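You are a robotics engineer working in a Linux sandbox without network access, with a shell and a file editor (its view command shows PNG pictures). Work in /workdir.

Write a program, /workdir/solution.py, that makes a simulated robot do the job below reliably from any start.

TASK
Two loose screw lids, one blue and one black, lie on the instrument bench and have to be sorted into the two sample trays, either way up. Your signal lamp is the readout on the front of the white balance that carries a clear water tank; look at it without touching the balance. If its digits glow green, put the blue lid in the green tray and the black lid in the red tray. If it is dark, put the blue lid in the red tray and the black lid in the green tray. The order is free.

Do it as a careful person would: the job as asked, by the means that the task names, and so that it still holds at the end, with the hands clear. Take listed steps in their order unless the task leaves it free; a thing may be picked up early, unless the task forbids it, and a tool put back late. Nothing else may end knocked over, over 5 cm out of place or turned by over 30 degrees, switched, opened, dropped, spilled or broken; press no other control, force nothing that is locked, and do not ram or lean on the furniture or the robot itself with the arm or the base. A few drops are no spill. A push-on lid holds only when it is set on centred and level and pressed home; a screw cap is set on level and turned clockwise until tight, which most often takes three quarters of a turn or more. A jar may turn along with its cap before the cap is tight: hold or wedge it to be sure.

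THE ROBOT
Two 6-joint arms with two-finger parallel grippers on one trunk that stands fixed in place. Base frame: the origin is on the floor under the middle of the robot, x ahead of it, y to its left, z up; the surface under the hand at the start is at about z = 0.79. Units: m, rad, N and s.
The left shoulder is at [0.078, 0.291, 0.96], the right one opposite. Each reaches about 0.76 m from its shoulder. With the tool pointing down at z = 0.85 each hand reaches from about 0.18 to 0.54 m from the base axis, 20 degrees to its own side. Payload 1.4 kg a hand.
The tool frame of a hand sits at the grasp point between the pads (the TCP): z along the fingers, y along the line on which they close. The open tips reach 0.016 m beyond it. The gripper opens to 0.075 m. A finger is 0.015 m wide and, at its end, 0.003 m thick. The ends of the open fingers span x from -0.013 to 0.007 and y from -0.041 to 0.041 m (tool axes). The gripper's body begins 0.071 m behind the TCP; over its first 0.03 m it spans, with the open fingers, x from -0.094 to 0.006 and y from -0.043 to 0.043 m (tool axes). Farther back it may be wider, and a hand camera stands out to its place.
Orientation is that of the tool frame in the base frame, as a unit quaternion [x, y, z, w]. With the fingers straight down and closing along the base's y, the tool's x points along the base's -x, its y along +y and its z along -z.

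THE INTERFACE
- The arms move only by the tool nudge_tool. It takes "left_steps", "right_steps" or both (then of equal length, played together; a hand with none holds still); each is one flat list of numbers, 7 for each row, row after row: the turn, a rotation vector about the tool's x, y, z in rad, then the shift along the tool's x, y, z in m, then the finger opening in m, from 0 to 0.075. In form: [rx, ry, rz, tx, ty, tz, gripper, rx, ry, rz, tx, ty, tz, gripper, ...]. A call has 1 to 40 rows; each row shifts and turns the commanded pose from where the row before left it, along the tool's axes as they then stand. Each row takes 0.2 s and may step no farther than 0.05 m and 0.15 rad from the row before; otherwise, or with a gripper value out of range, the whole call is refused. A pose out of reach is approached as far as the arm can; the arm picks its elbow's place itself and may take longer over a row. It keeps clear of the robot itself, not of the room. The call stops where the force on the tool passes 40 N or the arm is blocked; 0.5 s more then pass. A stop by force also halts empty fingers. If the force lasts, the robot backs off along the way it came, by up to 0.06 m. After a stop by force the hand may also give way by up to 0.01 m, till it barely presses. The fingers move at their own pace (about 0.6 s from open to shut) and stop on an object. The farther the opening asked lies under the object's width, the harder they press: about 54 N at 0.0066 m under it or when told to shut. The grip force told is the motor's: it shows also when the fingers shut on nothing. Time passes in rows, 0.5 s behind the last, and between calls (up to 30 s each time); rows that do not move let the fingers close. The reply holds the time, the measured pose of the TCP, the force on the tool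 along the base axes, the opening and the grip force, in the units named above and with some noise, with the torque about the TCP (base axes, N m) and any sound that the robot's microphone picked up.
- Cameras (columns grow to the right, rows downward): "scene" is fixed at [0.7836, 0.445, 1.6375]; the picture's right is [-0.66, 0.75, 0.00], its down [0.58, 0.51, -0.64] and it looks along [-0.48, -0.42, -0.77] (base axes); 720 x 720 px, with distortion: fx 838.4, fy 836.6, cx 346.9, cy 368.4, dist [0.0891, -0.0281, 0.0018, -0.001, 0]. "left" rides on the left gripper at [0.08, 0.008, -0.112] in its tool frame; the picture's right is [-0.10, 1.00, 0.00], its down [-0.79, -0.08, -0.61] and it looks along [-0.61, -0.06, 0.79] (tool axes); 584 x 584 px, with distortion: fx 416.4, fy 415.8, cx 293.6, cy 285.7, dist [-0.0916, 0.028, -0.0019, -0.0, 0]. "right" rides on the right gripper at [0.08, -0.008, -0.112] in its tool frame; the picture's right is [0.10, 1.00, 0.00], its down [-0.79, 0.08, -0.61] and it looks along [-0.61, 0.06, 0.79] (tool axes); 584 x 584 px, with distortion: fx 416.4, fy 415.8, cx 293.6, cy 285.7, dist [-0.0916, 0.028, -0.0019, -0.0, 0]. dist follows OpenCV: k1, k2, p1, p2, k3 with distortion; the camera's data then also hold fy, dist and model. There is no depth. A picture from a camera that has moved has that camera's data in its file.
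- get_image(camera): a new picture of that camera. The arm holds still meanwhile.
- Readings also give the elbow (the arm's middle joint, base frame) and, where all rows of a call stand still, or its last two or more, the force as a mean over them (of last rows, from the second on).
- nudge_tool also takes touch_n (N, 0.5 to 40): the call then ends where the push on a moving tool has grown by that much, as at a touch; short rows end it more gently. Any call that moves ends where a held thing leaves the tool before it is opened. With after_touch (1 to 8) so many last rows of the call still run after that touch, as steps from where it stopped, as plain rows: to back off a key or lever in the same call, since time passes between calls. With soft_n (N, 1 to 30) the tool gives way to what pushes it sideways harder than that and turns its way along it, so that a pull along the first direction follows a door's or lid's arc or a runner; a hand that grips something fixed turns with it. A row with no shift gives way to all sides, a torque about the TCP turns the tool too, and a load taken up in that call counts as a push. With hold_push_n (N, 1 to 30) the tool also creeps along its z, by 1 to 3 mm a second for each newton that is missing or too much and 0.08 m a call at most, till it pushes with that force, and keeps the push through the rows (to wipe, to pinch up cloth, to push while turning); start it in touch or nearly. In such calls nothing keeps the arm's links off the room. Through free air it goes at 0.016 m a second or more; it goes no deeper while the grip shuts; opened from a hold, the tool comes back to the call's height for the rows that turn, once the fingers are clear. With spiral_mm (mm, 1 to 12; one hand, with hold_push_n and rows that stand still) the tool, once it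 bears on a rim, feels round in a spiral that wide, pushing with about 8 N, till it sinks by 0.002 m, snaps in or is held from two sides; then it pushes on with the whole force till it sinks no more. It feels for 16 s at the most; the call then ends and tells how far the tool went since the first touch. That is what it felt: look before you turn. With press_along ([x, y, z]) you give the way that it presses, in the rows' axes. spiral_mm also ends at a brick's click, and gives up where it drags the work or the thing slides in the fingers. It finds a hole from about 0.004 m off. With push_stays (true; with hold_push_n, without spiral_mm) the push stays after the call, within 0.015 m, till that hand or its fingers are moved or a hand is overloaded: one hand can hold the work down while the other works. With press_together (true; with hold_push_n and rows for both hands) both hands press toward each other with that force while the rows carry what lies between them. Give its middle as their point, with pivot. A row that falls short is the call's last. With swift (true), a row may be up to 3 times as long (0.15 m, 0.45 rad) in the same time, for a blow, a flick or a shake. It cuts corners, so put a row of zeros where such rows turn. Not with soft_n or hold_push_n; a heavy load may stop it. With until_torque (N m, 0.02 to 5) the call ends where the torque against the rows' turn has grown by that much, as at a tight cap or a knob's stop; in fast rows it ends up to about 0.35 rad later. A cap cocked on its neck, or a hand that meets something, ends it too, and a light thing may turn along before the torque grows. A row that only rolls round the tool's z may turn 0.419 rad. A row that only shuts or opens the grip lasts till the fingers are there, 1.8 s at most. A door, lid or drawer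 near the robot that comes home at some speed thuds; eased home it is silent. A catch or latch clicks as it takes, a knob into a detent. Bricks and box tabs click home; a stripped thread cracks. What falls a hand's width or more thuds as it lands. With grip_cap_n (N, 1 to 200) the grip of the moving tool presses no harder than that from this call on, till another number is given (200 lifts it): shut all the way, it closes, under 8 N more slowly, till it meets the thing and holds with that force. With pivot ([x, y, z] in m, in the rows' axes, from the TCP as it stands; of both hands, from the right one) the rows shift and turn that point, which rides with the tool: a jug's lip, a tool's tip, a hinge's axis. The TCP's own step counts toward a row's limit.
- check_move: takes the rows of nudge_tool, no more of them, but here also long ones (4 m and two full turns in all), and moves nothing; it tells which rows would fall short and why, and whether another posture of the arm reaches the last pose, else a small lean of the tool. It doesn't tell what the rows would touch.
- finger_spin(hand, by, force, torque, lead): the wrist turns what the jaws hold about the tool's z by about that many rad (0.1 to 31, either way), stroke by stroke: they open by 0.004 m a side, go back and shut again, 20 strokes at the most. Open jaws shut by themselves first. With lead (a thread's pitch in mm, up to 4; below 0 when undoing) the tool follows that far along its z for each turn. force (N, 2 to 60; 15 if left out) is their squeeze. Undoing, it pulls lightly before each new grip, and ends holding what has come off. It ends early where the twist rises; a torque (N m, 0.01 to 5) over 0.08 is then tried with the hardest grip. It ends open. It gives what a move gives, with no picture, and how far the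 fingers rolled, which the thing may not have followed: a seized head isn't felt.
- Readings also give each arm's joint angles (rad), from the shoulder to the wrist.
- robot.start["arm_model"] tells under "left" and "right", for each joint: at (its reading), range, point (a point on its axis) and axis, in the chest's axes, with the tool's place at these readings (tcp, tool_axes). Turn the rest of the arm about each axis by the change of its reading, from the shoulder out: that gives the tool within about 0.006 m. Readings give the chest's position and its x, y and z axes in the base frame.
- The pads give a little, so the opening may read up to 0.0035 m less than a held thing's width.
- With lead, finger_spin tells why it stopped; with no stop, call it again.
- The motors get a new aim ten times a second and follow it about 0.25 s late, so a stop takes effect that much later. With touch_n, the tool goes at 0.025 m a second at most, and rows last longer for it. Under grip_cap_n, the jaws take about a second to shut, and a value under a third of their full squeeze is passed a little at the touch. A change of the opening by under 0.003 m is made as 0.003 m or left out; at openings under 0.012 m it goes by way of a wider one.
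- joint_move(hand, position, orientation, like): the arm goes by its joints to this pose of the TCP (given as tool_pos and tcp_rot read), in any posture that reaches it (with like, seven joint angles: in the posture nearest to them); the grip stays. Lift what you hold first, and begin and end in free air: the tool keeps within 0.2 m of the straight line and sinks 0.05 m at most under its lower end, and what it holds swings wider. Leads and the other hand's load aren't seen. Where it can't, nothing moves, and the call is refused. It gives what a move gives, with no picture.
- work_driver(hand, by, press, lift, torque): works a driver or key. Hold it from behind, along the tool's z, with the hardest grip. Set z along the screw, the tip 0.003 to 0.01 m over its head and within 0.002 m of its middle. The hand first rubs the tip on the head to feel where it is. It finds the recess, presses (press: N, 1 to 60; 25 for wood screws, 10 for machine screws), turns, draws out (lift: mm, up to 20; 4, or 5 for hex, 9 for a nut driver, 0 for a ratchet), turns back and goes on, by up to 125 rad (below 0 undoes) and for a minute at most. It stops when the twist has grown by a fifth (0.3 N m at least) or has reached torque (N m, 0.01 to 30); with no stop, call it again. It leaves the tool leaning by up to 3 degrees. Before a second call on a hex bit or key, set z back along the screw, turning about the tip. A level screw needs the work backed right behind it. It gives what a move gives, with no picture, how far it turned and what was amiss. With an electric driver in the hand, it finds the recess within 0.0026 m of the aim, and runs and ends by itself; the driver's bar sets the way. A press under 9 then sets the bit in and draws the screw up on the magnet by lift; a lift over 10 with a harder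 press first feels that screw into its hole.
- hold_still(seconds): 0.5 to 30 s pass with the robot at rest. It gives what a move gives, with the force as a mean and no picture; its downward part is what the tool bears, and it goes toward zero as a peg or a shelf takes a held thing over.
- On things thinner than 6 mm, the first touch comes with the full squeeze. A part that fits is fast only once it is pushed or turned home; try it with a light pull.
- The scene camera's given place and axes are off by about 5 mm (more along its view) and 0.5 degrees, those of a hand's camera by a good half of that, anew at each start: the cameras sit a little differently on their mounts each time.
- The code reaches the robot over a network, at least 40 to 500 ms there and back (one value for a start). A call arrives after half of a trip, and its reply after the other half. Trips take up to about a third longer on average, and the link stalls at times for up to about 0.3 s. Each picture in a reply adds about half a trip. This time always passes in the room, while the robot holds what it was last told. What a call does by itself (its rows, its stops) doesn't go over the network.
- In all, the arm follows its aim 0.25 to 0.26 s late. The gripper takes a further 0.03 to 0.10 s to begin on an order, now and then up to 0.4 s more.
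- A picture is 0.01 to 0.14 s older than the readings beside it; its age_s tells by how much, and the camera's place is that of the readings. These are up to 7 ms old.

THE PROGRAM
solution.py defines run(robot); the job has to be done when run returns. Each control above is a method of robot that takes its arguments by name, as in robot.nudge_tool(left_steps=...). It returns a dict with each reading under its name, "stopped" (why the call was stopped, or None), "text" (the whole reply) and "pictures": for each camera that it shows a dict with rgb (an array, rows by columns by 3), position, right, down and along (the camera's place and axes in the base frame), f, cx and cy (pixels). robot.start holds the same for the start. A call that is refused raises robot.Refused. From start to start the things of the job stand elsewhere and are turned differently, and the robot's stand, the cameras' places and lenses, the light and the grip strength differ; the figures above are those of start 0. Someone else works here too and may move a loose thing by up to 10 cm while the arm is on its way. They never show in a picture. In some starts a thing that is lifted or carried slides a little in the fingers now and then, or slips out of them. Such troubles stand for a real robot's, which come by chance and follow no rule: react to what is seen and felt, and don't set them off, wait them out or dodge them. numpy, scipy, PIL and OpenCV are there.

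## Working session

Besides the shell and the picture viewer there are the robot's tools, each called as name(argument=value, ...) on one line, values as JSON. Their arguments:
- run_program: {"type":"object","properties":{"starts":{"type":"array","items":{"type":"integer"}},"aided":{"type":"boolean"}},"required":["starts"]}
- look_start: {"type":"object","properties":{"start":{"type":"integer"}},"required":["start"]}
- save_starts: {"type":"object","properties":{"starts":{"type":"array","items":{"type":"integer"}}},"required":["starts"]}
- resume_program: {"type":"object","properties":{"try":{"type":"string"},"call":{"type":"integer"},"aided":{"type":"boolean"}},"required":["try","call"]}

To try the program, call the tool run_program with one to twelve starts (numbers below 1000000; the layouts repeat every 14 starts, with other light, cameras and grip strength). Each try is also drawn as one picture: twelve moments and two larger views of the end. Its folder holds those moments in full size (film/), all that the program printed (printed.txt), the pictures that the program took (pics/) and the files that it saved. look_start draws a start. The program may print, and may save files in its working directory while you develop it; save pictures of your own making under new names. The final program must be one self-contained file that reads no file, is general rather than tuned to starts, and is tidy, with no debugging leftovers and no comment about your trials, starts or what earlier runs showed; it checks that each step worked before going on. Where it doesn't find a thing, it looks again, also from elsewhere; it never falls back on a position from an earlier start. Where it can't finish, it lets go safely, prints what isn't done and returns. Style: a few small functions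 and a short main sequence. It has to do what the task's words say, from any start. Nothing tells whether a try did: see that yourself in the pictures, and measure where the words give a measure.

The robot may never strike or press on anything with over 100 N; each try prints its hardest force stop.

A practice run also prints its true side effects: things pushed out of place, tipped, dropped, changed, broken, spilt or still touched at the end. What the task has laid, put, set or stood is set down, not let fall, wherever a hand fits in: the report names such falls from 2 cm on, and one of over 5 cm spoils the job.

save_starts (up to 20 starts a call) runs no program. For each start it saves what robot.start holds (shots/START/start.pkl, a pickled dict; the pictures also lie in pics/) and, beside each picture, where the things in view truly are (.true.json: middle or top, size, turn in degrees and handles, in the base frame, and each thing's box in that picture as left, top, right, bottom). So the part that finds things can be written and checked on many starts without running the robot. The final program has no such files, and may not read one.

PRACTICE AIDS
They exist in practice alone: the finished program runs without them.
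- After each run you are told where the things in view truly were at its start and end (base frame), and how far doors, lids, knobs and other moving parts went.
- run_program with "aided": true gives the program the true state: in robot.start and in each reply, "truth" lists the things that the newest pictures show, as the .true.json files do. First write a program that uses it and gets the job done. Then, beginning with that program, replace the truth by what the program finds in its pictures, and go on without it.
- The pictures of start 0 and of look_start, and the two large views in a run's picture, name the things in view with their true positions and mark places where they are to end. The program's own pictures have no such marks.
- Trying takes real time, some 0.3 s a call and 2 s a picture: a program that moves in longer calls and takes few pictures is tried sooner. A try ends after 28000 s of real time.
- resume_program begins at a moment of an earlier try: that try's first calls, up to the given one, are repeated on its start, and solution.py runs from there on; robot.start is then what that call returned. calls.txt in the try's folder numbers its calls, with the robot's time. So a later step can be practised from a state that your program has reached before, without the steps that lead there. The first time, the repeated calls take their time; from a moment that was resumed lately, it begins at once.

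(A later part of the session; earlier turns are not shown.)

```bash
cd /workdir; cat dev/main.py
```

```text
"""Sort the blue and the black lid into the sample trays, as the balance's readout tells.

Things are found by fitting their outlines to the pictures. A place is an array
(x, y, z of the foot, yaw) in the base frame. Leans and yaws of a hand are in degrees.
"""
from collections import namedtuple
from functools import partial

import cv2
import numpy as np
from scipy.spatial.transform import Rotation

# An upright block with rounded corners, and the room that a hand should leave round it.
Shape = namedtuple("Shape", "half corner height margin")
# A pose of a hand over the bench.
Plan = namedtuple("Plan", "cost spot yaw lean")

BENCH_Z = 0.79
READOUT_Z = 0.838
TRAY_FLOOR, TRAY_WALL = 0.004, 0.003
LIDS = ("blue lid", "black lid")
TRAYS = ("green tray", "red tray")
SHAPES = {
    "blue lid": Shape((0.023, 0.023), 0.023, 0.026, 0.02),
    "black lid": Shape((0.021, 0.021), 0.021, 0.016, 0.02),
    "green tray": Shape((0.085, 0.065), 0.012, 0.035, 0.027),
    "red tray": Shape((0.085, 0.065), 0.012, 0.035, 0.027),
    "bottle": Shape((0.042, 0.042), 0.042, 0.168, 0.06),
    "balance": Shape((0.145, 0.105), 0.005, 0.055, 0.04),
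    "tank": Shape((0.105, 0.085), 0.005, 0.206, 0.05),
    "arm mount": Shape((0.178, 0.43), 0.005, 0.103, 0.02),
}
FROM_READOUT = {"balance": 0.112 - 0.04j, "tank": 0.155 - 0.04j}  # behind it + i * to its left
LEAST_SCORE = {"blue lid": 0.3, "black lid": 0.55, "green tray": 0.3, "red tray": 0.3, "bottle": 0.5}
CAMERAS = ("scene", "right", "left")

ARM_BASE = {"left": np.array([0.06, 0.3]), "right": np.array([0.06, -0.3])}
INWARD = {"left": -1, "right": 1}
SHOULDER_OUT, SHOULDER_Z, WRIST_REACH = 0.02, 0.96, 0.508
WRIST = np.array([-0.044, 0.0, -0.24])  # in the tool frame
PAD = np.array([-0.003, 0.0, 0.008])    # in the tool frame: where a lid is held
OPEN, SHUT, GRIP_N = 0.075, 0.0, 25
HOVER = 0.07
ATTEMPTS = 12


class Setback(Exception):
    """A step did not work out."""


def apart(a, b):
    return np.hypot(a[0] - b[0], a[1] - b[1])


def grid(*axes):
    return np.stack(np.meshgrid(*axes), -1).reshape(-1, len(axes))


def ramp(values, low, high):
    return np.clip((values - low) / (high - low), 0, 1)


# ---------------------------------------------------------------- seeing

class View:
    """An undistorted picture, with a map for each thing of how much the pixels look like it."""

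    def __init__(self, picture):
        lens = np.array([[picture["f"], 0, picture["cx"]],
                         [0, picture.get("fy", picture["f"]), picture["cy"]], [0, 0, 1]])
        distortion = np.array(picture.get("dist", np.zeros(5)), float)
        rgb = cv2.undistort(np.asarray(picture["rgb"], np.uint8), lens, distortion)
        self.eye = np.array(picture["position"])
        self.matrix = lens @ np.array([picture["right"], picture["down"], picture["along"]])
        self.log_rgb = np.log(cv2.GaussianBlur(rgb.astype(np.float32), (0, 0), 0.7) + 8)
        r, g, b = cv2.split(self.log_rgb)
        self.likeness = {
            "blue lid": ramp(b - np.maximum(r, g), 0.2, 0.5),
            "black lid": -(self.log_rgb.max(2) + 1.5 * abs(r - g + 0.15)) / 0.3,
            "green tray": ramp(g - np.maximum(r, b), 0.1, 0.3),
            "red tray": ramp(r - np.maximum(g, b), 0.35, 0.65),
            "bottle": 2 * np.maximum(self.log_rgb.min(2) - 4.2, 0),
            "stripe": ramp(np.minimum(g, b + 0.15) - r, 0.15, 0.3) * ramp(g, 4.2, 4.5),
        }

    def sample(self, name, flat, z):
        """The likeness at points given as x + iy and z; NaN outside the picture."""
        points = np.dstack(np.broadcast_arrays(flat.real, flat.imag, z))
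        seen = (points - self.eye) @ self.matrix.T
        pixels = np.clip(seen[..., :2] / np.maximum(seen[..., 2:], 1e-3), -9, 9999)
        return cv2.remap(self.likeness[name], pixels.astype(np.float32), None,
                         cv2.INTER_LINEAR, borderValue=np.nan)

    def on_level(self, pixels, z):
        """Where the rays through these pixels meet the level z."""
        rays = np.c_[pixels, np.ones(len(pixels))] @ np.linalg.inv(self.matrix).T
        return self.eye[:2] + rays[:, :2] * (z - self.eye[2]) / np.minimum(rays[:, 2:], -1e-6)


def silhouette(view, name, places):
    """For each place: points on the thing's outline (x + iy), their normals and their z."""
    shape = SHAPES[name]
    angles = (np.arange(32) + 0.5) * np.pi / 16
    rays = np.c_[np.cos(angles), np.sin(angles)]
    border = rays / abs(rays / shape.half).max(1, keepdims=True) @ [1, 1j]
    inner = np.array(shape.half) - shape.corner
    core = np.clip(border.real, -inner[0], inner[0]) + 1j * np.clip(border.imag, -inner[1], inner[1])
    x, y, z, yaw = places.T[..., None]
    normals = (border - core) / abs(border - core) * np.exp(1j * yaw)
    edge = x + 1j * y + core * np.exp(1j * yaw) + shape.corner * normals
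    sight = edge - complex(*view.eye[:2])
    away = (normals * sight.conj()).real / abs(sight)
    if name == "bottle":  # only its foot and its straight sides
        return edge, normals * (away < 0.5), z + 0.11 * ramp(away, -0.5, 0.5)
    return edge, normals, z + shape.height * (away > 0)


def outline_scores(view, name, places, gap):
    """For each place, the share of the thing's outline that the picture bears out."""
    scores = []
    for part in np.array_split(places, len(places) // 8000 + 1):
        edge, normals, z = silhouette(view, name, part)
        inside, outside = (view.sample(name, edge + d * normals, z) for d in (-gap, gap))
        contrast = np.clip(inside - outside, -1, 1)
        if name in TRAYS + ("bottle",):  # their colour must not go on beyond the outline
            contrast -= ramp(outside, 0.5, 1.5) * abs(normals)
        scores.append(np.nan_to_num(contrast).sum(1) / abs(normals).sum(1).clip(1))
    return np.concatenate(scores)


def sightings(view, name, middle=(0.5, 0.0), span=(0.32, 0.46), least=None):
    """The best few separate (score, place) of a thing in a patch of the bench."""
    step, yaws = (0.012, np.arange(18) * np.pi / 18) if name in TRAYS else (0.004, [0])
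    places = grid(*(np.arange(m - s, m + s, step) for m, s in zip(middle, span)), [BENCH_Z], yaws)
    scores = outline_scores(view, name, places, SHAPES[name].half[1] * 0.15)
    found = []
    while len(found) < 4 and scores.max() > (least or LEAST_SCORE[name]):
        found.append((scores.max(), places[scores.argmax()]))
        scores[apart(places.T, found[-1][1]) < 2.5 * SHAPES[name].half[0]] = 0
    return found


def refine(view, name, place, free_height):
    """Fit a place closely. From near by, the thing's size in the picture gives its height too."""
    for step in np.array([0.002, 0.0015, 0.001, 0.0006]) * (2 if name in TRAYS else 1):
        steps = np.arange(-3, 4) * step
        shifts = grid(steps, steps, steps if free_height else [0], steps * 10 if name in TRAYS else [0])
        ray = place[:3] - view.eye
        shifts[:, :2] += shifts[:, 2:3] * ray[:2] / ray[2]
        places = place + shifts
        places = places[abs(places[:, 2] - BENCH_Z) < 0.016]
        scores = outline_scores(view, name, places, 2.2 * step)
        place = places[scores > scores.max() - 0.01].mean(0)
    return place


def find(views, name, possible):
    """The place on which the views agree best, as the first that shows it well has it; or None."""
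    seen = [(view, score, place) for view in views for score, place in sightings(view, name)
            if possible(place)]
    groups = [[s for s in seen if apart(s[2], place) < 0.06] for _, _, place in seen]
    if not groups:
        return None
    group = max(groups, key=lambda g: sum(score ** 2 for _, score, _ in g))
    view, _, place = next(s for s in group if s[1] > 0.65 * max(score for _, score, _ in group))
    return refine(view, name, place, free_height=False)


def shows_in_tray(view, lid, tray, near):
    """Whether the view shows the lid, maybe half hidden, with the tray's colour all round it."""
    for _, place in sightings(view, lid, near[:2], (0.12, 0.12), least=0.3):
        edge, normals, z = silhouette(view, lid, place[None])
        inside, outside = (np.nan_to_num(view.sample(tray, edge + d * normals, z)).mean()
                           for d in (-0.007, 0.005))
        if outside > 0.7 and inside < 0.55:
            return True
    return False


def glows(view, contour):
    """True for bright digits on green, False for a dark window; None if it is not on white."""
    window = cv2.drawContours(np.zeros(view.log_rgb.shape[:2], np.uint8), [contour], 0, 1, cv2.FILLED)
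    depth, outside = (cv2.distanceTransform(mask, cv2.DIST_L2, 3) for mask in (window, 1 - window))
    panel = view.log_rgb[(outside > 1) & (outside < 4)]
    white = np.percentile(panel.min(1), 30)
    if np.percentile(np.ptp(panel, axis=1), 70) > 0.35 or white < 4.5:
        return None
    r, g, b = view.log_rgb[depth > 0.35 * depth.max()].T
    digits, green = np.mean(g > white - 0.3), np.mean(g - np.maximum(r, b) > 0.25)
    if digits > 0.08 and green > 0.15:
        return True
    return False if digits < 0.02 else None


def find_readout(view):
    """The window beside the teal stripe on the white balance: (whether it glows, place) or None."""
    white = cv2.dilate(view.log_rgb.min(2), np.ones((31, 31)))
    dark = (view.log_rgb.max(2) < white - 0.6).astype(np.uint8)
    for contour in cv2.findContours(dark, cv2.RETR_LIST, cv2.CHAIN_APPROX_NONE)[0]:
        flat = view.on_level(contour[:, 0], READOUT_Z).astype(np.float32)
        middle, sides, angle = cv2.minAreaRect(flat)
        if not (0.07 < max(sides) < 0.125 and 0.013 < min(sides) < 0.055
                and cv2.contourArea(flat) > 0.65 * sides[0] * sides[1]):
            continue
        across = np.radians(angle + 90 * (sides[0] > sides[1]))
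        beside = np.linspace(0.6, 1.4, 9)[:, None] * min(sides) + 1j * np.linspace(-0.03, 0.03, 13)
        for yaw in (across, across + np.pi):
            stripe = view.sample("stripe", complex(*middle) + beside * np.exp(1j * yaw), READOUT_Z)
            glowing = glows(view, contour) if np.nan_to_num(stripe).max(0).mean() > 0.5 else None
            if glowing is not None:
                return glowing, np.array([*middle, BENCH_Z, yaw])
    return None


# ---------------------------------------------------------------- planning

def beyond_edge(name, place, points):
    """How far points lie outside a thing's footprint; negative within it."""
    shape = SHAPES[name]
    local = (points[..., 0] - place[0] + 1j * (points[..., 1] - place[1])) * np.exp(-1j * place[3])
    return box_distance(abs(local.real) - shape.half[0] + shape.corner,
                        abs(local.imag) - shape.half[1] + shape.corner) - shape.corner


def box_distance(a, b):
    """The signed distance to a box, from the signed distances to its faces along two axes."""
    return np.hypot(np.maximum(a, 0), np.maximum(b, 0)) + np.minimum(np.maximum(a, b), 0)


def crowding(obstacles, centres, radii):
    """For each set of balls, how deep it comes into the obstacles' margins; 1 is a touch."""
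    total = 0
    for name, place in obstacles.items():
        aside = beyond_edge(name, place, centres)
        if name in TRAYS:
            aside = np.maximum(aside, -aside - TRAY_WALL)
        gap = (box_distance(aside, centres[..., 2] - BENCH_Z - SHAPES[name].height) - radii).min(-1)
        total = total + np.maximum(1 - gap / SHAPES[name].margin, 0) ** 2
        if name not in TRAYS + LIDS:
            total = total + 100 * (gap < -0.004)
    return total


def hand_balls(opening, lid=None):
    """Centres (tool frame) and radii of balls that fill the hand, its camera and a held lid."""
    balls = [(0.08, 0, -0.112, 0.02), (0.04, 0, -0.125, 0.01), (-0.044, 0, -0.13, 0.035),
             (-0.044, 0, -0.18, 0.035), (-0.105, 0, -0.167, 0.045), (*WRIST, 0.05)]
    for side in (-1, 1):
        balls += [(x, side * 0.025, -0.09, 0.025) for x in (-0.015, -0.07)]
        for z, back, radius in ((0.014, -0.011, 0.002), (0.0, -0.013, 0.003), (-0.015, -0.016, 0.005),
                                (-0.03, -0.025, 0.008), (-0.045, -0.04, 0.01), (-0.06, -0.075, 0.013)):
            balls += [(x, side * (opening / 2 + radius), z, radius) for x in (0.007 - radius, back)]
    if lid:
        balls.append((*PAD, SHAPES[lid].corner))
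    return np.array(balls)[:, :3], np.array(balls)[:, 3]


def hand_pose(hand, spot, yaw, lean, height=0.0):
    """TCP and rotation that put the pads over a spot (or many), the tips at a height above it.

    The fingers close level. They lean from straight down, away from the arm's base turned by yaw.
    """
    way = spot[..., :2] - ARM_BASE[hand]
    heading, lean = np.arctan2(way[..., 1], way[..., 0]) + np.radians(yaw), np.radians(lean)
    rotation = Rotation.from_euler("ZY", np.stack([heading, np.pi - lean], -1))
    position = spot[..., :3] - rotation.apply(PAD)
    position[..., 2] += 0.008 * np.cos(lean) + 0.01 * np.sin(lean) + height
    return position, rotation


def best_plan(hand, spots, balls, obstacles, usual_lean):
    """The easiest pose with room over one of the spots. Its cost is inf if there is none."""
    options = grid(np.arange(len(spots)), np.arange(-90, 91, 15), np.arange(0, 51, 5))
    spot, yaw, lean = spots[options[:, 0]], options[:, 1], options[:, 2]
    position, rotation = hand_pose(hand, spot, yaw, lean)
    wrist = position + rotation.apply(WRIST)
    stretch = np.hypot(apart(wrist.T, ARM_BASE[hand]) - SHOULDER_OUT, wrist[:, 2] - SHOULDER_Z)
    centres = position[:, None] + balls[0] @ rotation.as_matrix().transpose(0, 2, 1)
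    cost = (10 * crowding(obstacles, centres, balls[1]) + 5 * apart(spot.T, spots.mean(0))
            + (yaw / 45) ** 2 + ((lean - usual_lean) / 30) ** 2 + (np.maximum(lean - 35, 0) / 7) ** 2
            + 0.5 * ramp(stretch, 0.47, WRIST_REACH))
    cost[(stretch > WRIST_REACH) | (stretch < 0.13) | (cost > 1000)] = np.inf
    best = cost.argmin()
    return Plan(cost[best], spot[best], yaw[best], lean[best])


def spots_round(place, half, z):
    """A rectangle of points round a place, at the level z."""
    flat = grid(*(np.arange(-h, h + 0.001, 0.01) for h in half)) @ [1, 1j] * np.exp(1j * place[3])
    return np.c_[place[0] + flat.real, place[1] + flat.imag, np.full(len(flat), z)]


# ---------------------------------------------------------------- moving and looking

class Worker:
    """The robot, with its latest readings and the places where it last saw things."""

    def __init__(self, robot):
        self.robot = robot
        self.readings = robot.start
        self.places = {"arm mount": np.array([0, 0, BENCH_Z, 0])}
        self.held = {hand: None for hand in ARM_BASE}
        self.missed = []  # (name, place) where a close look did not find the thing

    def pose(self, hand):
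        return (np.array(self.readings[hand + "_tool_pos"]),
                Rotation.from_quat(self.readings[hand + "_tcp_rot"]))

    def width(self, hand):
        return self.readings[hand + "_width"]

    def view(self, camera):
        return View(self.robot.get_image(camera=camera)["pictures"][camera])

    def obstacles(self, but=None):
        return {name: place for name, place in self.places.items() if name != but}

    def send(self, hand, rows, **options):
        """Play rows, and check that a lid which should be held still is."""
        steps = [float(value) for row in rows for value in row]
        self.readings = self.robot.nudge_tool(**{hand + "_steps": steps}, **options)
        lid = self.held[hand]
        if lid and self.width(hand) < 0.008:
            self.held[hand] = None
            raise Setback(f"the {lid} is not between the fingers")

    def set_fingers(self, hand, opening):
        self.send(hand, [[0] * 6 + [opening]] * 3, grip_cap_n=GRIP_N)

    def move(self, hand, position, rotation, opening, step=0.03):
        """Go straight to a pose."""
        here, turned = self.pose(hand)
        shift, turn = position - here, (turned.inv() * rotation).as_rotvec()
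        count = int(min(40, 1 + max(np.linalg.norm(shift) / step, np.linalg.norm(turn) / 0.12)))
        axes = (turned * Rotation.from_rotvec(turn * k / count) for k in range(count))
        self.send(hand, [[*turn / count, *a.inv().apply(shift / count), opening] for a in axes])
        if self.readings["stopped"]:
            self.send(hand, [[0] * 6 + [opening]] * 3)
            raise Setback(f"the {hand} arm was stopped on its way")

    def settle(self, hand, position, rotation, opening, within=0.005):
        """Go to a pose, and make up for what the soft joints leave short."""
        for _ in range(3):
            here, turned = self.pose(hand)
            if np.linalg.norm(position - here) < within and (turned.inv() * rotation).magnitude() < 0.04:
                break
            self.move(hand, position, rotation, opening)

    def travel(self, hand, position, rotation, opening):
        """Go to a pose by the lowest way that is clear of what has been seen."""
        here, turned = self.pose(hand)
        shares = np.linspace(0, 1, 15)[:, None]
        turns = turned * Rotation.from_rotvec(shares * (turned.inv() * rotation).as_rotvec())
        centres, radii = hand_balls(max(opening, self.width(hand)), self.held[hand])
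        centres = centres @ turns.as_matrix().transpose(0, 2, 1)
        ways = []
        for level in BENCH_Z + np.array([0.0, 0.09, 0.11, 0.15, 0.2]):
            start, end = (np.array([*p[:2], max(p[2], level)]) for p in (here, position))
            line = start + shares * (end - start)
            tight = crowding(self.obstacles(self.held[hand]), line[:, None] + centres, radii)
            ways.append((tight.max() - max(tight[0], tight[-1]) + 2 * level, start, end))
        _, start, end = min(ways, key=lambda way: way[0])
        self.settle(hand, start, turned, opening, within=0.008)
        self.settle(hand, end, rotation, opening, within=0.02)
        self.settle(hand, position, rotation, opening)

    def lower(self, hand, position, rotation, opening):
        """Sink in short steps till the soft arm rests on something; gives its height over the pose."""
        self.move(hand, position + [0, 0, 0.012], rotation, opening, step=0.008)
        stalls = 0
        for _ in range(7):
            before = self.pose(hand)[0][2]
            self.move(hand, np.array([*position[:2], before - 0.006]), rotation, opening, step=0.004)
            now = self.pose(hand)[0][2]
            stalls = stalls + 1 if now > before - 0.002 else 0
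            if stalls >= (1 if now < position[2] + 0.003 else 2) or now < position[2] - 0.012:
                break
        return now - position[2]

    def rise(self, hand, opening):
        """Go up, clear of the trays' rims."""
        position, rotation = self.pose(hand)
        if position[2] < BENCH_Z + HOVER:
            position[2] = BENCH_Z + HOVER + 0.025
            self.move(hand, position, rotation, opening, step=0.015)

    def park(self, hand, yaw=35, lean=25):
        """Hold a hand high on its own side, its camera looking over the bench."""
        spot = np.array([*ARM_BASE[hand] + [0.23, 0], BENCH_Z])
        self.travel(hand, *hand_pose(hand, spot, INWARD[hand] * yaw, lean, 0.21), SHUT)

    def look_round(self):
        """Views of the bench, again and again from other poses of the empty hands."""
        for yaw, lean in ((35, 25), (60, 30), (5, 30), (35, 5), (-25, 15)):
            for hand in ARM_BASE:
                if not self.held[hand]:
                    self.park(hand, yaw, lean)
            yield [self.view(camera) for camera in CAMERAS]

    def possible(self, name, place):
        """Not within the balance, and not where a close look has missed the thing."""
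        room = 0.035 if name == "bottle" else 0
        return (beyond_edge("balance", self.places["balance"], place) > room
                and all(apart(place, there) > 0.03 for what, there in self.missed if what == name))

    def note(self, views):
        """Find the loose things in the views and keep their places; gives the names found."""
        found = {name: find(views, name, partial(self.possible, name))
                 for name in LEAST_SCORE if name not in self.held.values()}
        found = {name: place for name, place in found.items() if place is not None}
        self.places.update(found)
        return set(found)

    def locate(self, *names):
        """Look till these things are found, noting the others on the way."""
        missing = set(names)
        for views in self.look_round():
            missing -= self.note(views)
            if not missing:
                return
        self.missed.clear()
        raise Setback("could not find the " + " and the ".join(sorted(missing)))

    def look_closely(self, hand, name):
        """Find a thing anew with a hand's camera; gives how far its place changed, or None."""
        view, old = self.view(hand), self.places[name]
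        seen = sightings(view, name, old[:2], (0.13, 0.13))
        if not seen:
            return None
        _, place = max(seen, key=lambda s: s[0] - 3 * apart(s[1], old))
        self.places[name] = refine(view, name, place, free_height=True)
        return apart(self.places[name], old)

    def lies_in(self, lid, tray):
        return beyond_edge(tray, self.places[tray], self.places[lid]) < 0

    def plan_grasp(self, hand, lid, lean):
        spots = self.places[lid][None, :3]
        return best_plan(hand, spots, hand_balls(OPEN), self.obstacles(lid), min(lean, 35))

    def plan_release(self, hand, lid, tray, lean=15):
        """Into the tray or, if that is None, onto free bench that both hands reach."""
        if tray:
            spots = spots_round(self.places[tray], (0.05, 0.03), self.places[tray][2] + TRAY_FLOOR)
        else:
            spots = spots_round((0.38, 0, BENCH_Z, 0), (0.05, 0.14), BENCH_Z)
            for name in TRAYS:
                spots = spots[beyond_edge(name, self.places[name], spots) > 0]
        balls = hand_balls(2 * SHAPES[lid].corner + 0.014, lid)
        return best_plan(hand, spots, balls, self.obstacles(lid), lean)

    def hover(self, hand, plan, opening):
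        """Go above a planned pose, leaning a little more so that the arm still reaches."""
        if np.isinf(plan.cost):
            raise Setback(f"the {hand} hand has no room or reach for the next step")
        self.travel(hand, *hand_pose(hand, plan.spot, plan.yaw, plan.lean + 4, HOVER), opening)


# ---------------------------------------------------------------- the job

def read_lamp(worker):
    """Whether the readout glows, by a clear vote of the views. Notes where the balance stands."""
    votes = []
    for views in worker.look_round():
        votes += filter(None, map(find_readout, views))
        lead = sum(1 if glowing else -1 for glowing, _ in votes)
        if abs(lead) >= 2:
            break
    if lead == 0:
        raise Setback("could not read the balance's readout")
    readout = next(place for glowing, place in votes if glowing == (lead > 0))
    for name, offset in FROM_READOUT.items():
        offset *= np.exp(1j * readout[3])
        worker.places[name] = readout + [offset.real, offset.imag, 0, 0]
    return lead > 0


def choose_hand(worker, lid, tray):
    """The hand with the most room at both ends of the way, its goal and its lean there.

    If no hand reaches both the lid and the tray, the goal is None: the middle of the bench.
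    """
    for goal in (tray, None):
        options = []
        for hand in ARM_BASE:
            release = worker.plan_release(hand, lid, goal)
            options.append((release.cost + worker.plan_grasp(hand, lid, release.lean).cost, hand, release.lean))
        cost, hand, lean = min(options)
        if np.isfinite(cost):
            return hand, goal, lean
    worker.missed.append((lid, worker.places[lid]))
    raise Setback(f"no hand can get at the {lid}")


def follow(worker, hand, lid):
    """Look at the lid from the hand; tells whether it lies about where it was expected."""
    moved = worker.look_closely(hand, lid)
    if moved is None:
        worker.missed.append((lid, worker.places[lid]))
        raise Setback(f"the {lid} is not where it was seen")
    return moved < 0.02


def between_pads(worker, hand, lid):
    position, rotation = worker.pose(hand)
    off = worker.places[lid][:2] - (position + rotation.apply(PAD))[:2]
    x, y, z = rotation.inv().apply([*off, 0])
    return np.hypot(x, z) < 0.006 and abs(y) < 0.011


def pick_up(worker, hand, lid, lean):
    """Come down round the lid, looking at each stage, and lift it. Gives the hand's lean."""
    for _ in range(5):
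        worker.rise(hand, OPEN)
        plan = worker.plan_grasp(hand, lid, lean)
        worker.hover(hand, plan, OPEN)
        if not follow(worker, hand, lid):
            continue
        worker.travel(hand, *hand_pose(hand, worker.places[lid], plan.yaw, plan.lean, 0.045), OPEN)
        if not follow(worker, hand, lid):
            continue
        short = worker.lower(hand, *hand_pose(hand, worker.places[lid], plan.yaw, plan.lean), OPEN)
        if short < 0.011 and follow(worker, hand, lid) and between_pads(worker, hand, lid):
            worker.held[hand] = lid
            worker.set_fingers(hand, SHUT)
            worker.rise(hand, SHUT)
            worker.missed.clear()
            return plan.lean
    raise Setback(f"could not get the fingers round the {lid}")


def set_down(worker, hand, plan):
    """Lower the held lid and let go once it rests; lift it again if it rests too high."""
    lid = worker.held[hand]
    if worker.lower(hand, *hand_pose(hand, plan.spot, plan.yaw, plan.lean), SHUT) > 0.022:
        worker.rise(hand, SHUT)
        return False
    opening = min(OPEN, 2 * SHAPES[lid].corner + 0.014)
    worker.held[hand], worker.places[lid] = None, np.array([*plan.spot, 0])
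    worker.set_fingers(hand, opening)
    worker.rise(hand, opening)
    return True


def deliver(worker, hand, tray, lean):
    """Carry the held lid over the tray, check the tray's place from there and set the lid down."""
    for _ in range(6):
        plan = worker.plan_release(hand, worker.held[hand], tray, lean)
        worker.hover(hand, plan, SHUT)
        moved = worker.look_closely(hand, tray) if tray else 0
        if moved is None:
            worker.locate(tray)
        elif moved < 0.008 and set_down(worker, hand, plan):
            return
    raise Setback(f"could not set the {worker.held[hand]} down")


def inspect(worker, lid, tray):
    """Look into the tray from a little above and before it; tells whether the lid is there."""
    options = []
    for hand, base in ARM_BASE.items():
        way = worker.places[lid][:2] - base
        back = max(0.06, np.linalg.norm(way) - 0.5)
        spot = np.array([[*worker.places[lid][:2] - back * way / np.linalg.norm(way), BENCH_Z + 0.05]])
        plan = best_plan(hand, spot, hand_balls(OPEN), worker.obstacles(), 25)
        options.append((plan.cost + 5 * apart(spot[0], worker.pose(hand)[0]), hand, plan))
    _, hand, plan = min(options)
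    worker.hover(hand, plan, OPEN)
    return shows_in_tray(worker.view(hand), lid, tray, worker.places[lid])


def sort_lid(worker, lid, tray):
    """One attempt at a lid; tells whether it has been seen to lie in its tray."""
    worker.locate(lid, tray)
    if worker.lies_in(lid, tray) and inspect(worker, lid, tray):
        return True
    hand, goal, lean = choose_hand(worker, lid, tray)
    worker.park(next(other for other in ARM_BASE if other != hand))
    lean = pick_up(worker, hand, lid, lean)
    deliver(worker, hand, goal, lean)
    return goal is not None and inspect(worker, lid, tray)


def recover(worker):
    """Lift the hands clear, and set a lid that is still held down on the bench."""
    for hand in ARM_BASE:
        try:
            worker.rise(hand, SHUT if worker.held[hand] else min(OPEN, worker.width(hand)))
            if worker.held[hand]:
                deliver(worker, hand, None, 15)
        except Setback as setback:
            print("While clearing the hands:", setback)


def sort_lids(worker, goals):
    """Work till a last look finds nothing amiss; gives the lids that are not in their trays."""
    left_over = list(goals)
    for _ in range(ATTEMPTS):
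        try:
            if left_over and sort_lid(worker, left_over[0], goals[left_over[0]]):
                left_over.pop(0)
            if not left_over:
                seen = worker.note(next(worker.look_round()))
                left_over = [lid for lid in goals if lid in seen and not worker.lies_in(lid, goals[lid])]
                if not left_over:
                    break
        except Setback as setback:
            print("Trying again:", setback)
            recover(worker)
            left_over = left_over[1:] + left_over[:1]
    return left_over


def run(robot):
    worker = Worker(robot)
    try:
        lit = read_lamp(worker)
        print("The readout glows." if lit else "The readout is dark.")
        goals = dict(zip(LIDS, TRAYS if lit else TRAYS[::-1]))
        worker.note([View(robot.start["pictures"][camera]) for camera in CAMERAS])
        left_over = sort_lids(worker, goals)
        for lid in goals:
            print(f"Not done: the {lid} is not" if lid in left_over else f"The {lid} is", f"in the {goals[lid]}.")
        for hand in ARM_BASE:
            worker.park(hand)
    except Setback as setback:
        print("Not done:", setback)
```

```bash
cd /workdir; cat dev/hook.py; cat runs/005_start11/printed.txt | cut -c1-220
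```

```text
# ======================= development logging (not part of the final file)
import pickle as _pk
_run = run
np.set_printoptions(suppress=True, precision=4, linewidth=200)
_TN={'blue lid':'cap','black lid':'lid','green tray':'tray pass','red tray':'tray hold','bottle':'cleaner bottle'}
_truth={}
class _Rec:
    def __init__(s, robot): s.r=robot; s.start=robot.start; s.Refused=robot.Refused; s.n=0
    def _t(s,o):
        s.n+=1
        for t in o.get('truth',[]) or []: _truth[t['name']]=t
    def get_image(s, **k):
        o=s.r.get_image(**k); s._t(o); return o
    def nudge_tool(s, **k):
        o=s.r.nudge_tool(**k); s._t(o); h='left' if 'left_steps' in k else 'right'
        R=Rotation.from_quat(o[h+'_tcp_rot']); z=R.apply([0,0,1])
        print(f"  #{s.n} t={o['t']} {h} rows={len(k[h+'_steps'])//7}",o[h+'_tool_pos'],'lean %.0f'%np.degrees(np.arccos(-z[2])),'w',o[h+'_width'],'g',o[h+'_grip_force'],'F',o[h+'_contact_force'],(o['stopped'] or '')[:120],[l[:150] for l in o['text'].split('\n') if 'sound' in l or 'short' in l or 'heard' in l] or '')
        return o
def _err(name,p):
    t=_truth.get(_TN.get(name))
    if not t or p is None: return ''
    c=t.get('centre',t.get('top')); z=t['foot_top_z'][0] if 'foot_top_z' in t else 0.79
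    return 'err mm '+str(np.round((p[:3]-[c[0],c[1],z])*1000).astype(int))+(' tilt %s'%t['tilt'] if t.get('tilt') else '')
_lc=Worker.look_closely
def _look(self,hand,name,*a,**k):
    m=_lc(self,hand,name,*a,**k); p,R=self.pose(hand)
    print('  look',hand,name,None if m is None else round(m*1000),self.places.get(name),_err(name,self.places.get(name)),'rel',np.round((self.places[name][:3]-p-R.apply(PAD))*1000) if name in self.places else ''); return m
Worker.look_closely=_look
_nt=Worker.note
def _note(self,views):
    f=_nt(self,views); print('  note','; '.join(f'{n} {np.round(self.places[n][:2],3)} {_err(n,self.places[n])}' for n in LEAST_SCORE if n in f)); return f
_lw=Worker.lower
def _lower(self,*a):
    o=_lw(self,*a); print('  lower -> %.1f mm'%(o*1000),'xy err',np.round((self.pose(a[0])[0]-a[1])[:2]*1000)); return o
Worker.lower=_lower
_si=shows_in_tray
def shows_in_tray(view,lid,tray,near):
    o=_si(view,lid,tray,near); info=[]
    for sc, place in sightings(view, lid, near[:2], (0.12, 0.12), least=0.3):
        edge, normals, z = silhouette(view, lid, place[None])
        info.append(np.round([sc]+[np.nan_to_num(view.sample(tray, edge + d * normals, z)).mean() for d in (-0.007, 0.005)],2))
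    print('  in tray',lid,o,info); return o
Worker.note=_note
_bp=best_plan
def best_plan(hand,spots,*a):
    p=_bp(hand,spots,*a); print('  plan',hand,len(spots),'cost %.2f'%p.cost,p.spot,'yaw',p.yaw,'lean',p.lean); return p
_fr=find_readout
def find_readout(v):
    o=_fr(v); print('  readout',o); return o
def run(robot):
    for t in robot.start.get('truth',[]) or []: _truth[t['name']]=t
    _run(_Rec(robot))
  #1 t=2.0 left rows=7 [0.2885, 0.3036, 1.0176] lean 25 w 0.0 g 41.1 F [1.0, -1.8, -0.1]  
  #2 t=4.0 right rows=7 [0.2844, -0.3052, 1.017] lean 25 w 0.0 g 40.3 F [-0.9, -2.8, -0.1]  
  readout (True, array([ 0.5376, -0.2524,  0.79  ,  6.2803]))
  readout (True, array([ 0.5373, -0.2477,  0.79  ,  0.0213]))
  readout None
The readout glows.
  note blue lid [ 0.401 -0.122] err mm [ 1 -2  0]; black lid [0.392 0.006] err mm [ 2 -4  0]; green tray [ 0.694 -0.001] err mm [ 0 -6  0]; red tray [0.532 0.178] err mm [ 2 -4  0]; bottle [0.524 0.327] err mm [3 0 0]
  note blue lid [ 0.401 -0.122] err mm [ 1 -2  0]; black lid [0.392 0.006] err mm [ 2 -4  0]; green tray [ 0.694 -0.001] err mm [ 0 -6  0]; red tray [0.532 0.178] err mm [ 2 -4  0]; bottle [0.524 0.327] err mm [3 0 0]
  plan left 77 cost 8.23 [0.6744 0.0033 0.794 ] yaw 15 lean 50
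  plan left 1 cost 0.00 [ 0.401  -0.1219  0.79  ] yaw 0 lean 35
  plan right 77 cost 12.45 [0.6744 0.0033 0.794 ] yaw 0 lean 50
  plan right 1 cost 0.00 [ 0.401  -0.1219  0.79  ] yaw 0 lean 35
  plan left 1 cost 0.00 [ 0.401  -0.1219  0.79  ] yaw 0 lean 35
  #9 t=15.5 left rows=16 [0.3894, -0.1132, 0.8793] lean 39 w 0.075 g 0.0 F [-5.5, 7.4, -0.7]  
  #10 t=16.2 left rows=1 [0.3944, -0.1173, 0.8772] lean 39 w 0.075 g 0.1 F [-2.6, 4.3, 2.5]  
  look left blue lid 5 [ 0.3995 -0.1171  0.7882  0.    ] err mm [ 0  3 -2] rel [  1.   6. -85.]
  #12 t=17.3 left rows=1 [0.3956, -0.1144, 0.8503] lean 35 w 0.075 g 0.0 F [-4.9, 5.6, -0.8]  
  look left blue lid 1 [ 0.3999 -0.1158  0.7896  0.    ] err mm [0 4 0] rel [ -0.   4. -56.]
  #14 t=18.8 left rows=4 [0.3965, -0.1136, 0.8246] lean 35 w 0.075 g 0.0 F [1.3, -2.2, 1.9]  
  #15 t=19.8 left rows=2 [0.3967, -0.1102, 0.8182] lean 35 w 0.075 g 0.1 F [0.4, -1.8, 0.9]  
  #16 t=20.7 left rows=2 [0.3957, -0.1096, 0.8124] lean 35 w 0.075 g 0.0 F [-0.2, -0.5, 2.2]  
  #17 t=21.7 left rows=2 [0.3958, -0.1102, 0.8071] lean 35 w 0.075 g 0.0 F [-0.8, 0.1, 2.1]  
  #18 t=22.7 left rows=2 [0.3954, -0.1106, 0.8067] lean 35 w 0.0748 g 0.1 F [-0.6, 1.0, 4.9]  
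  lower -> -0.0 mm xy err [-0. -0.]
  look left blue lid 3 [ 0.4025 -0.1163  0.788   0.    ] err mm [ 2  4 -2] rel [  3.  -0. -14.]
  #20 t=25.4 left rows=3 [0.3953, -0.1128, 0.8059] lean 36 w 0.0458 g 26.0 F [-3.3, 3.6, 3.5]  
  #21 t=27.2 left rows=6 [0.3923, -0.1082, 0.8612] lean 33 w 0.0458 g 26.4 F [2.7, -3.5, -2.2]  
  plan left 77 cost 7.12 [0.6744 0.0033 0.794 ] yaw 15 lean 50
  #22 t=29.9 left rows=10 [0.6647, 0.002, 0.8976] lean 55 w 0.0458 g 26.0 F [-2.5, 1.4, 0.5]  
  #23 t=30.7 left rows=1 [0.6662, 0.0045, 0.8761] lean 54 w 0.0458 g 26.3 F [-10.0, 5.9, -1.0]  
  look left green tray 11 [0.6962 0.0097 0.785  2.9427] err mm [ 2  5 -5] rel [ 22.   7. -89.]
  plan left 77 cost 8.51 [0.6766 0.0136 0.789 ] yaw 15 lean 50
  #25 t=31.8 left rows=1 [0.6684, 0.0153, 0.8697] lean 53 w 0.0458 g 26.6 F [8.7, -4.7, 0.9]  
  look left green tray 1 [0.6954 0.0095 0.786  2.9491] err mm [ 1  4 -4] rel [ 19.  -4. -81.]
  #27 t=34.2 left rows=7 [0.6727, 0.0151, 0.8251] lean 51 w 0.0458 g 26.1 F [-15.2, 6.3, 0.3]  
  #28 t=35.2 left rows=2 [0.6697, 0.0159, 0.8178] lean 50 w 0.0458 g 26.4 F [-4.6, 2.3, 0.8]  
  #29 t=36.1 left rows=2 [0.669, 0.0156, 0.8155] lean 50 w 0.0458 g 25.8 F [-1.3, 0.6, 1.4]  
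  #30 t=37.1 left rows=2 [0.6683, 0.0148, 0.8121] lean 50 w 0.0458 g 25.8 F [-3.6, 1.7, 1.7]  
  #31 t=38.1 left rows=2 [0.6701, 0.014, 0.8118] lean 51 w 0.0458 g 26.2 F [-4.8, 2.3, 1.8]  
  #32 t=39.0 left rows=2 [0.6725, 0.0135, 0.8121] lean 51 w 0.0458 g 25.9 F [1.2, -1.2, 3.4]  
  lower -> 7.5 mm xy err [ 4. -2.]
  #33 t=40.4 left rows=3 [0.6713, 0.0132, 0.8065] lean 51 w 0.0598 g 0.1 F [-3.8, 2.2, 2.0]  
  #34 t=42.4 left rows=6 [0.6681, 0.0151, 0.866] lean 49 w 0.0598 g 0.0 F [-3.6, 1.1, 0.8]  
  plan left 1 cost 0.96 [0.5135 0.0894 0.84  ] yaw 0 lean 25
  plan right 1 cost 0.00 [ 0.5057 -0.0733  0.84  ] yaw 0 lean 25
  #35 t=45.1 right rows=11 [0.5011, -0.0766, 0.9318] lean 30 w 0.075 g 0.0 F [-7.3, -5.3, -2.6]  
  in tray blue lid False [array([0.7 , 0.  , 0.62])]
  #37 t=49.3 left rows=17 [0.2848, 0.3054, 1.0136] lean 25 w 0.0 g 35.7 F [0.5, -1.9, -1.3]  
  #38 t=52.1 right rows=11 [0.2877, -0.3004, 1.0191] lean 25 w 0.0 g 41.0 F [0.5, 1.4, -0.3]  
  note blue lid [0.678 0.005] err mm [ 1 -4 -4]; black lid [0.392 0.007] err mm [ 2 -3  0]; green tray [ 0.698 -0.004] err mm [ 0 -7  0]; red tray [0.532 0.178] err mm [ 2 -4  0]; bottle [0.524 0.327] err mm [3 0 0]
  plan left 1 cost 1.49 [0.5113 0.0848 0.84  ] yaw 0 lean 25
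  plan right 1 cost 0.00 [ 0.5083 -0.0786  0.84  ] yaw 0 lean 25
  #42 t=58.2 right rows=11 [0.4985, -0.0842, 0.9286] lean 29 w 0.0746 g 0.1 F [-8.6, -4.4, -2.3]  
  in tray blue lid True [array([0.71, 0.  , 0.8 ])]
  #44 t=61.1 right rows=11 [0.2869, -0.2999, 1.0169] lean 24 w 0.0 g 41.2 F [0.6, 1.5, 0.1]  
  note blue lid [0.678 0.005] err mm [ 1 -4 -4]; black lid [0.392 0.006] err mm [ 2 -4  0]; green tray [ 0.698 -0.004] err mm [ 0 -7  0]; red tray [0.532 0.178] err mm [ 2 -4  0]; bottle [0.524 0.327] err mm [3 0 0]
  plan left 77 cost 0.59 [0.5322 0.1782 0.794 ] yaw -15 lean 10
  plan left 1 cost 0.00 [0.3925 0.0064 0.79  ] yaw 0 lean 10
  plan right 77 cost 7.07 [0.5222 0.1792 0.794 ] yaw 0 lean 45
  plan right 1 cost 0.00 [0.3925 0.0064 0.79  ] yaw 0 lean 35
  plan left 1 cost 0.00 [0.3925 0.0064 0.79  ] yaw 0 lean 10
  #48 t=67.8 left rows=12 [0.388, 0.0093, 0.8845] lean 15 w 0.075 g 0.2 F [-6.5, 6.5, -1.4]  
  #49 t=68.5 left rows=1 [0.3883, 0.0089, 0.877] lean 14 w 0.075 g 0.2 F [-5.7, 5.8, -1.7]  
  look left black lid 12 [0.3853 0.0158 0.7944 0.    ] err mm [-5  6  4] rel [ -7.  10. -76.]
  #51 t=69.5 left rows=1 [0.3842, 0.0151, 0.8594] lean 11 w 0.075 g 0.1 F [3.4, -3.9, 1.6]  
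  #52 t=70.3 left rows=1 [0.3823, 0.0181, 0.8571] lean 10 w 0.075 g 0.0 F [0.4, -1.1, 1.8]  
  look left black lid 2 [0.387  0.0167 0.793  0.    ] err mm [-3  7  3] rel [  1.   1. -57.]
  #54 t=72.0 left rows=5 [0.3816, 0.0202, 0.8227] lean 10 w 0.075 g 0.0 F [0.2, -1.5, 1.3]  
  #55 t=73.0 left rows=2 [0.3832, 0.021, 0.8162] lean 10 w 0.075 g 0.0 F [0.0, 0.0, 0.8]  
  #56 t=73.9 left rows=2 [0.3846, 0.0198, 0.8104] lean 10 w 0.075 g 0.0 F [0.4, -0.3, 2.0]  
  #57 t=74.9 left rows=2 [0.3839, 0.0199, 0.8079] lean 10 w 0.075 g 0.1 F [-4.8, 3.6, 2.6]  
  #58 t=75.9 left rows=2 [0.3837, 0.0196, 0.8076] lean 10 w 0.075 g 0.1 F [-1.7, 1.9, 6.2]  
  lower -> -2.4 mm xy err [0. 0.]
  look left black lid 6 [0.3913 0.0133 0.7873 0.    ] err mm [ 1  3 -3] rel [  4.  -3. -13.]
  #60 t=79.0 left rows=3 [0.3811, 0.0153, 0.8065] lean 10 w 0.0408 g 21.0 F [-3.4, 2.3, 4.6]  
  #61 t=80.8 left rows=6 [0.3788, 0.0207, 0.8631] lean 8 w 0.0408 g 20.8 F [-0.2, 0.3, -2.9]  
  plan left 77 cost 0.57 [0.5322 0.1782 0.794 ] yaw -15 lean 10
  #62 t=83.1 left rows=8 [0.5301, 0.1791, 0.8944] lean 15 w 0.0408 g 20.5 F [-8.5, 1.3, -1.1]  
  #63 t=83.8 left rows=1 [0.5284, 0.1793, 0.8835] lean 14 w 0.0408 g 20.6 F [-5.3, 0.8, -0.5]  
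  look left red tray 9 [0.5259 0.1841 0.7886 3.0614] err mm [-4  2 -1] rel [ -7.   7. -88.]
  plan left 77 cost 0.91 [0.5359 0.1833 0.7926] yaw -15 lean 10
  #65 t=85.1 left rows=1 [0.5297, 0.186, 0.8777] lean 14 w 0.0408 g 20.7 F [-12.1, 2.2, -2.1]  
  look left red tray 3 [0.5288 0.1832 0.787  3.0851] err mm [-1  1 -3] rel [ -5.  -0. -84.]
  #67 t=87.5 left rows=8 [0.5341, 0.1859, 0.8258] lean 10 w 0.0408 g 20.4 F [-0.3, -0.3, 2.1]  
  #68 t=88.4 left rows=2 [0.5345, 0.186, 0.8211] lean 10 w 0.0408 g 20.5 F [-1.1, 0.0, 2.0]  
  #69 t=89.4 left rows=2 [0.531, 0.1863, 0.8119] lean 10 w 0.0408 g 20.7 F [-6.7, 1.4, 1.3]  
  #70 t=90.4 left rows=2 [0.5315, 0.1857, 0.811] lean 10 w 0.0408 g 20.9 F [2.8, -0.4, 2.4]  
  lower -> 1.5 mm xy err [-1.  0.]
  #71 t=91.7 left rows=3 [0.5323, 0.1862, 0.8109] lean 10 w 0.0556 g 0.0 F [-1.0, 0.4, 3.3]  
  #72 t=93.3 left rows=5 [0.5292, 0.1868, 0.8642] lean 8 w 0.0556 g 0.0 F [5.2, -1.0, -1.1]  
  plan left 1 cost 2.59 [0.4776 0.1976 0.84  ] yaw 0 lean 20
  plan right 1 cost 0.00 [0.4108 0.0563 0.84  ] yaw 0 lean 25
  #73 t=96.5 right rows=13 [0.4028, 0.0502, 0.9317] lean 30 w 0.075 g 0.0 F [-3.7, -5.1, -0.3]  
  #74 t=97.5 right rows=1 [0.4054, 0.0525, 0.9272] lean 29 w 0.075 g 0.1 F [-3.5, -4.4, -1.0]  
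  in tray black lid True [array([1.  , 0.31, 0.94]), array([0.61, 0.3 , 0.65]), array([0.43, 0.06, 0.3 ]), array([0.34, 0.23, 0.36])]
  #76 t=100.5 left rows=11 [0.2865, 0.303, 1.0237] lean 26 w 0.0 g 0.1 F [2.8, -1.4, 2.8]  
  #77 t=101.2 left rows=1 [0.2844, 0.3035, 1.0195] lean 25 w 0.0 g 0.0 F [1.2, -1.1, 2.1]  
  #78 t=104.4 right rows=13 [0.2837, -0.3007, 1.0124] lean 24 w 0.0 g 41.7 F [2.3, 1.3, 0.5]  
  #79 t=105.2 right rows=1 [0.2847, -0.3039, 1.0185] lean 25 w 0.0 g 41.5 F [-1.7, 1.7, -3.7]  
  note blue lid [0.678 0.005] err mm [ 1 -4 -4]; black lid [0.539 0.176] err mm [ 2 -2 -4]; green tray [ 0.698 -0.004] err mm [ 0 -7  0]; red tray [0.531 0.174] err mm [ 3 -4  0]; bottle [0.523 0.327] err mm [2 0 0]
The blue lid is in the green tray.
The black lid is in the red tray.
```

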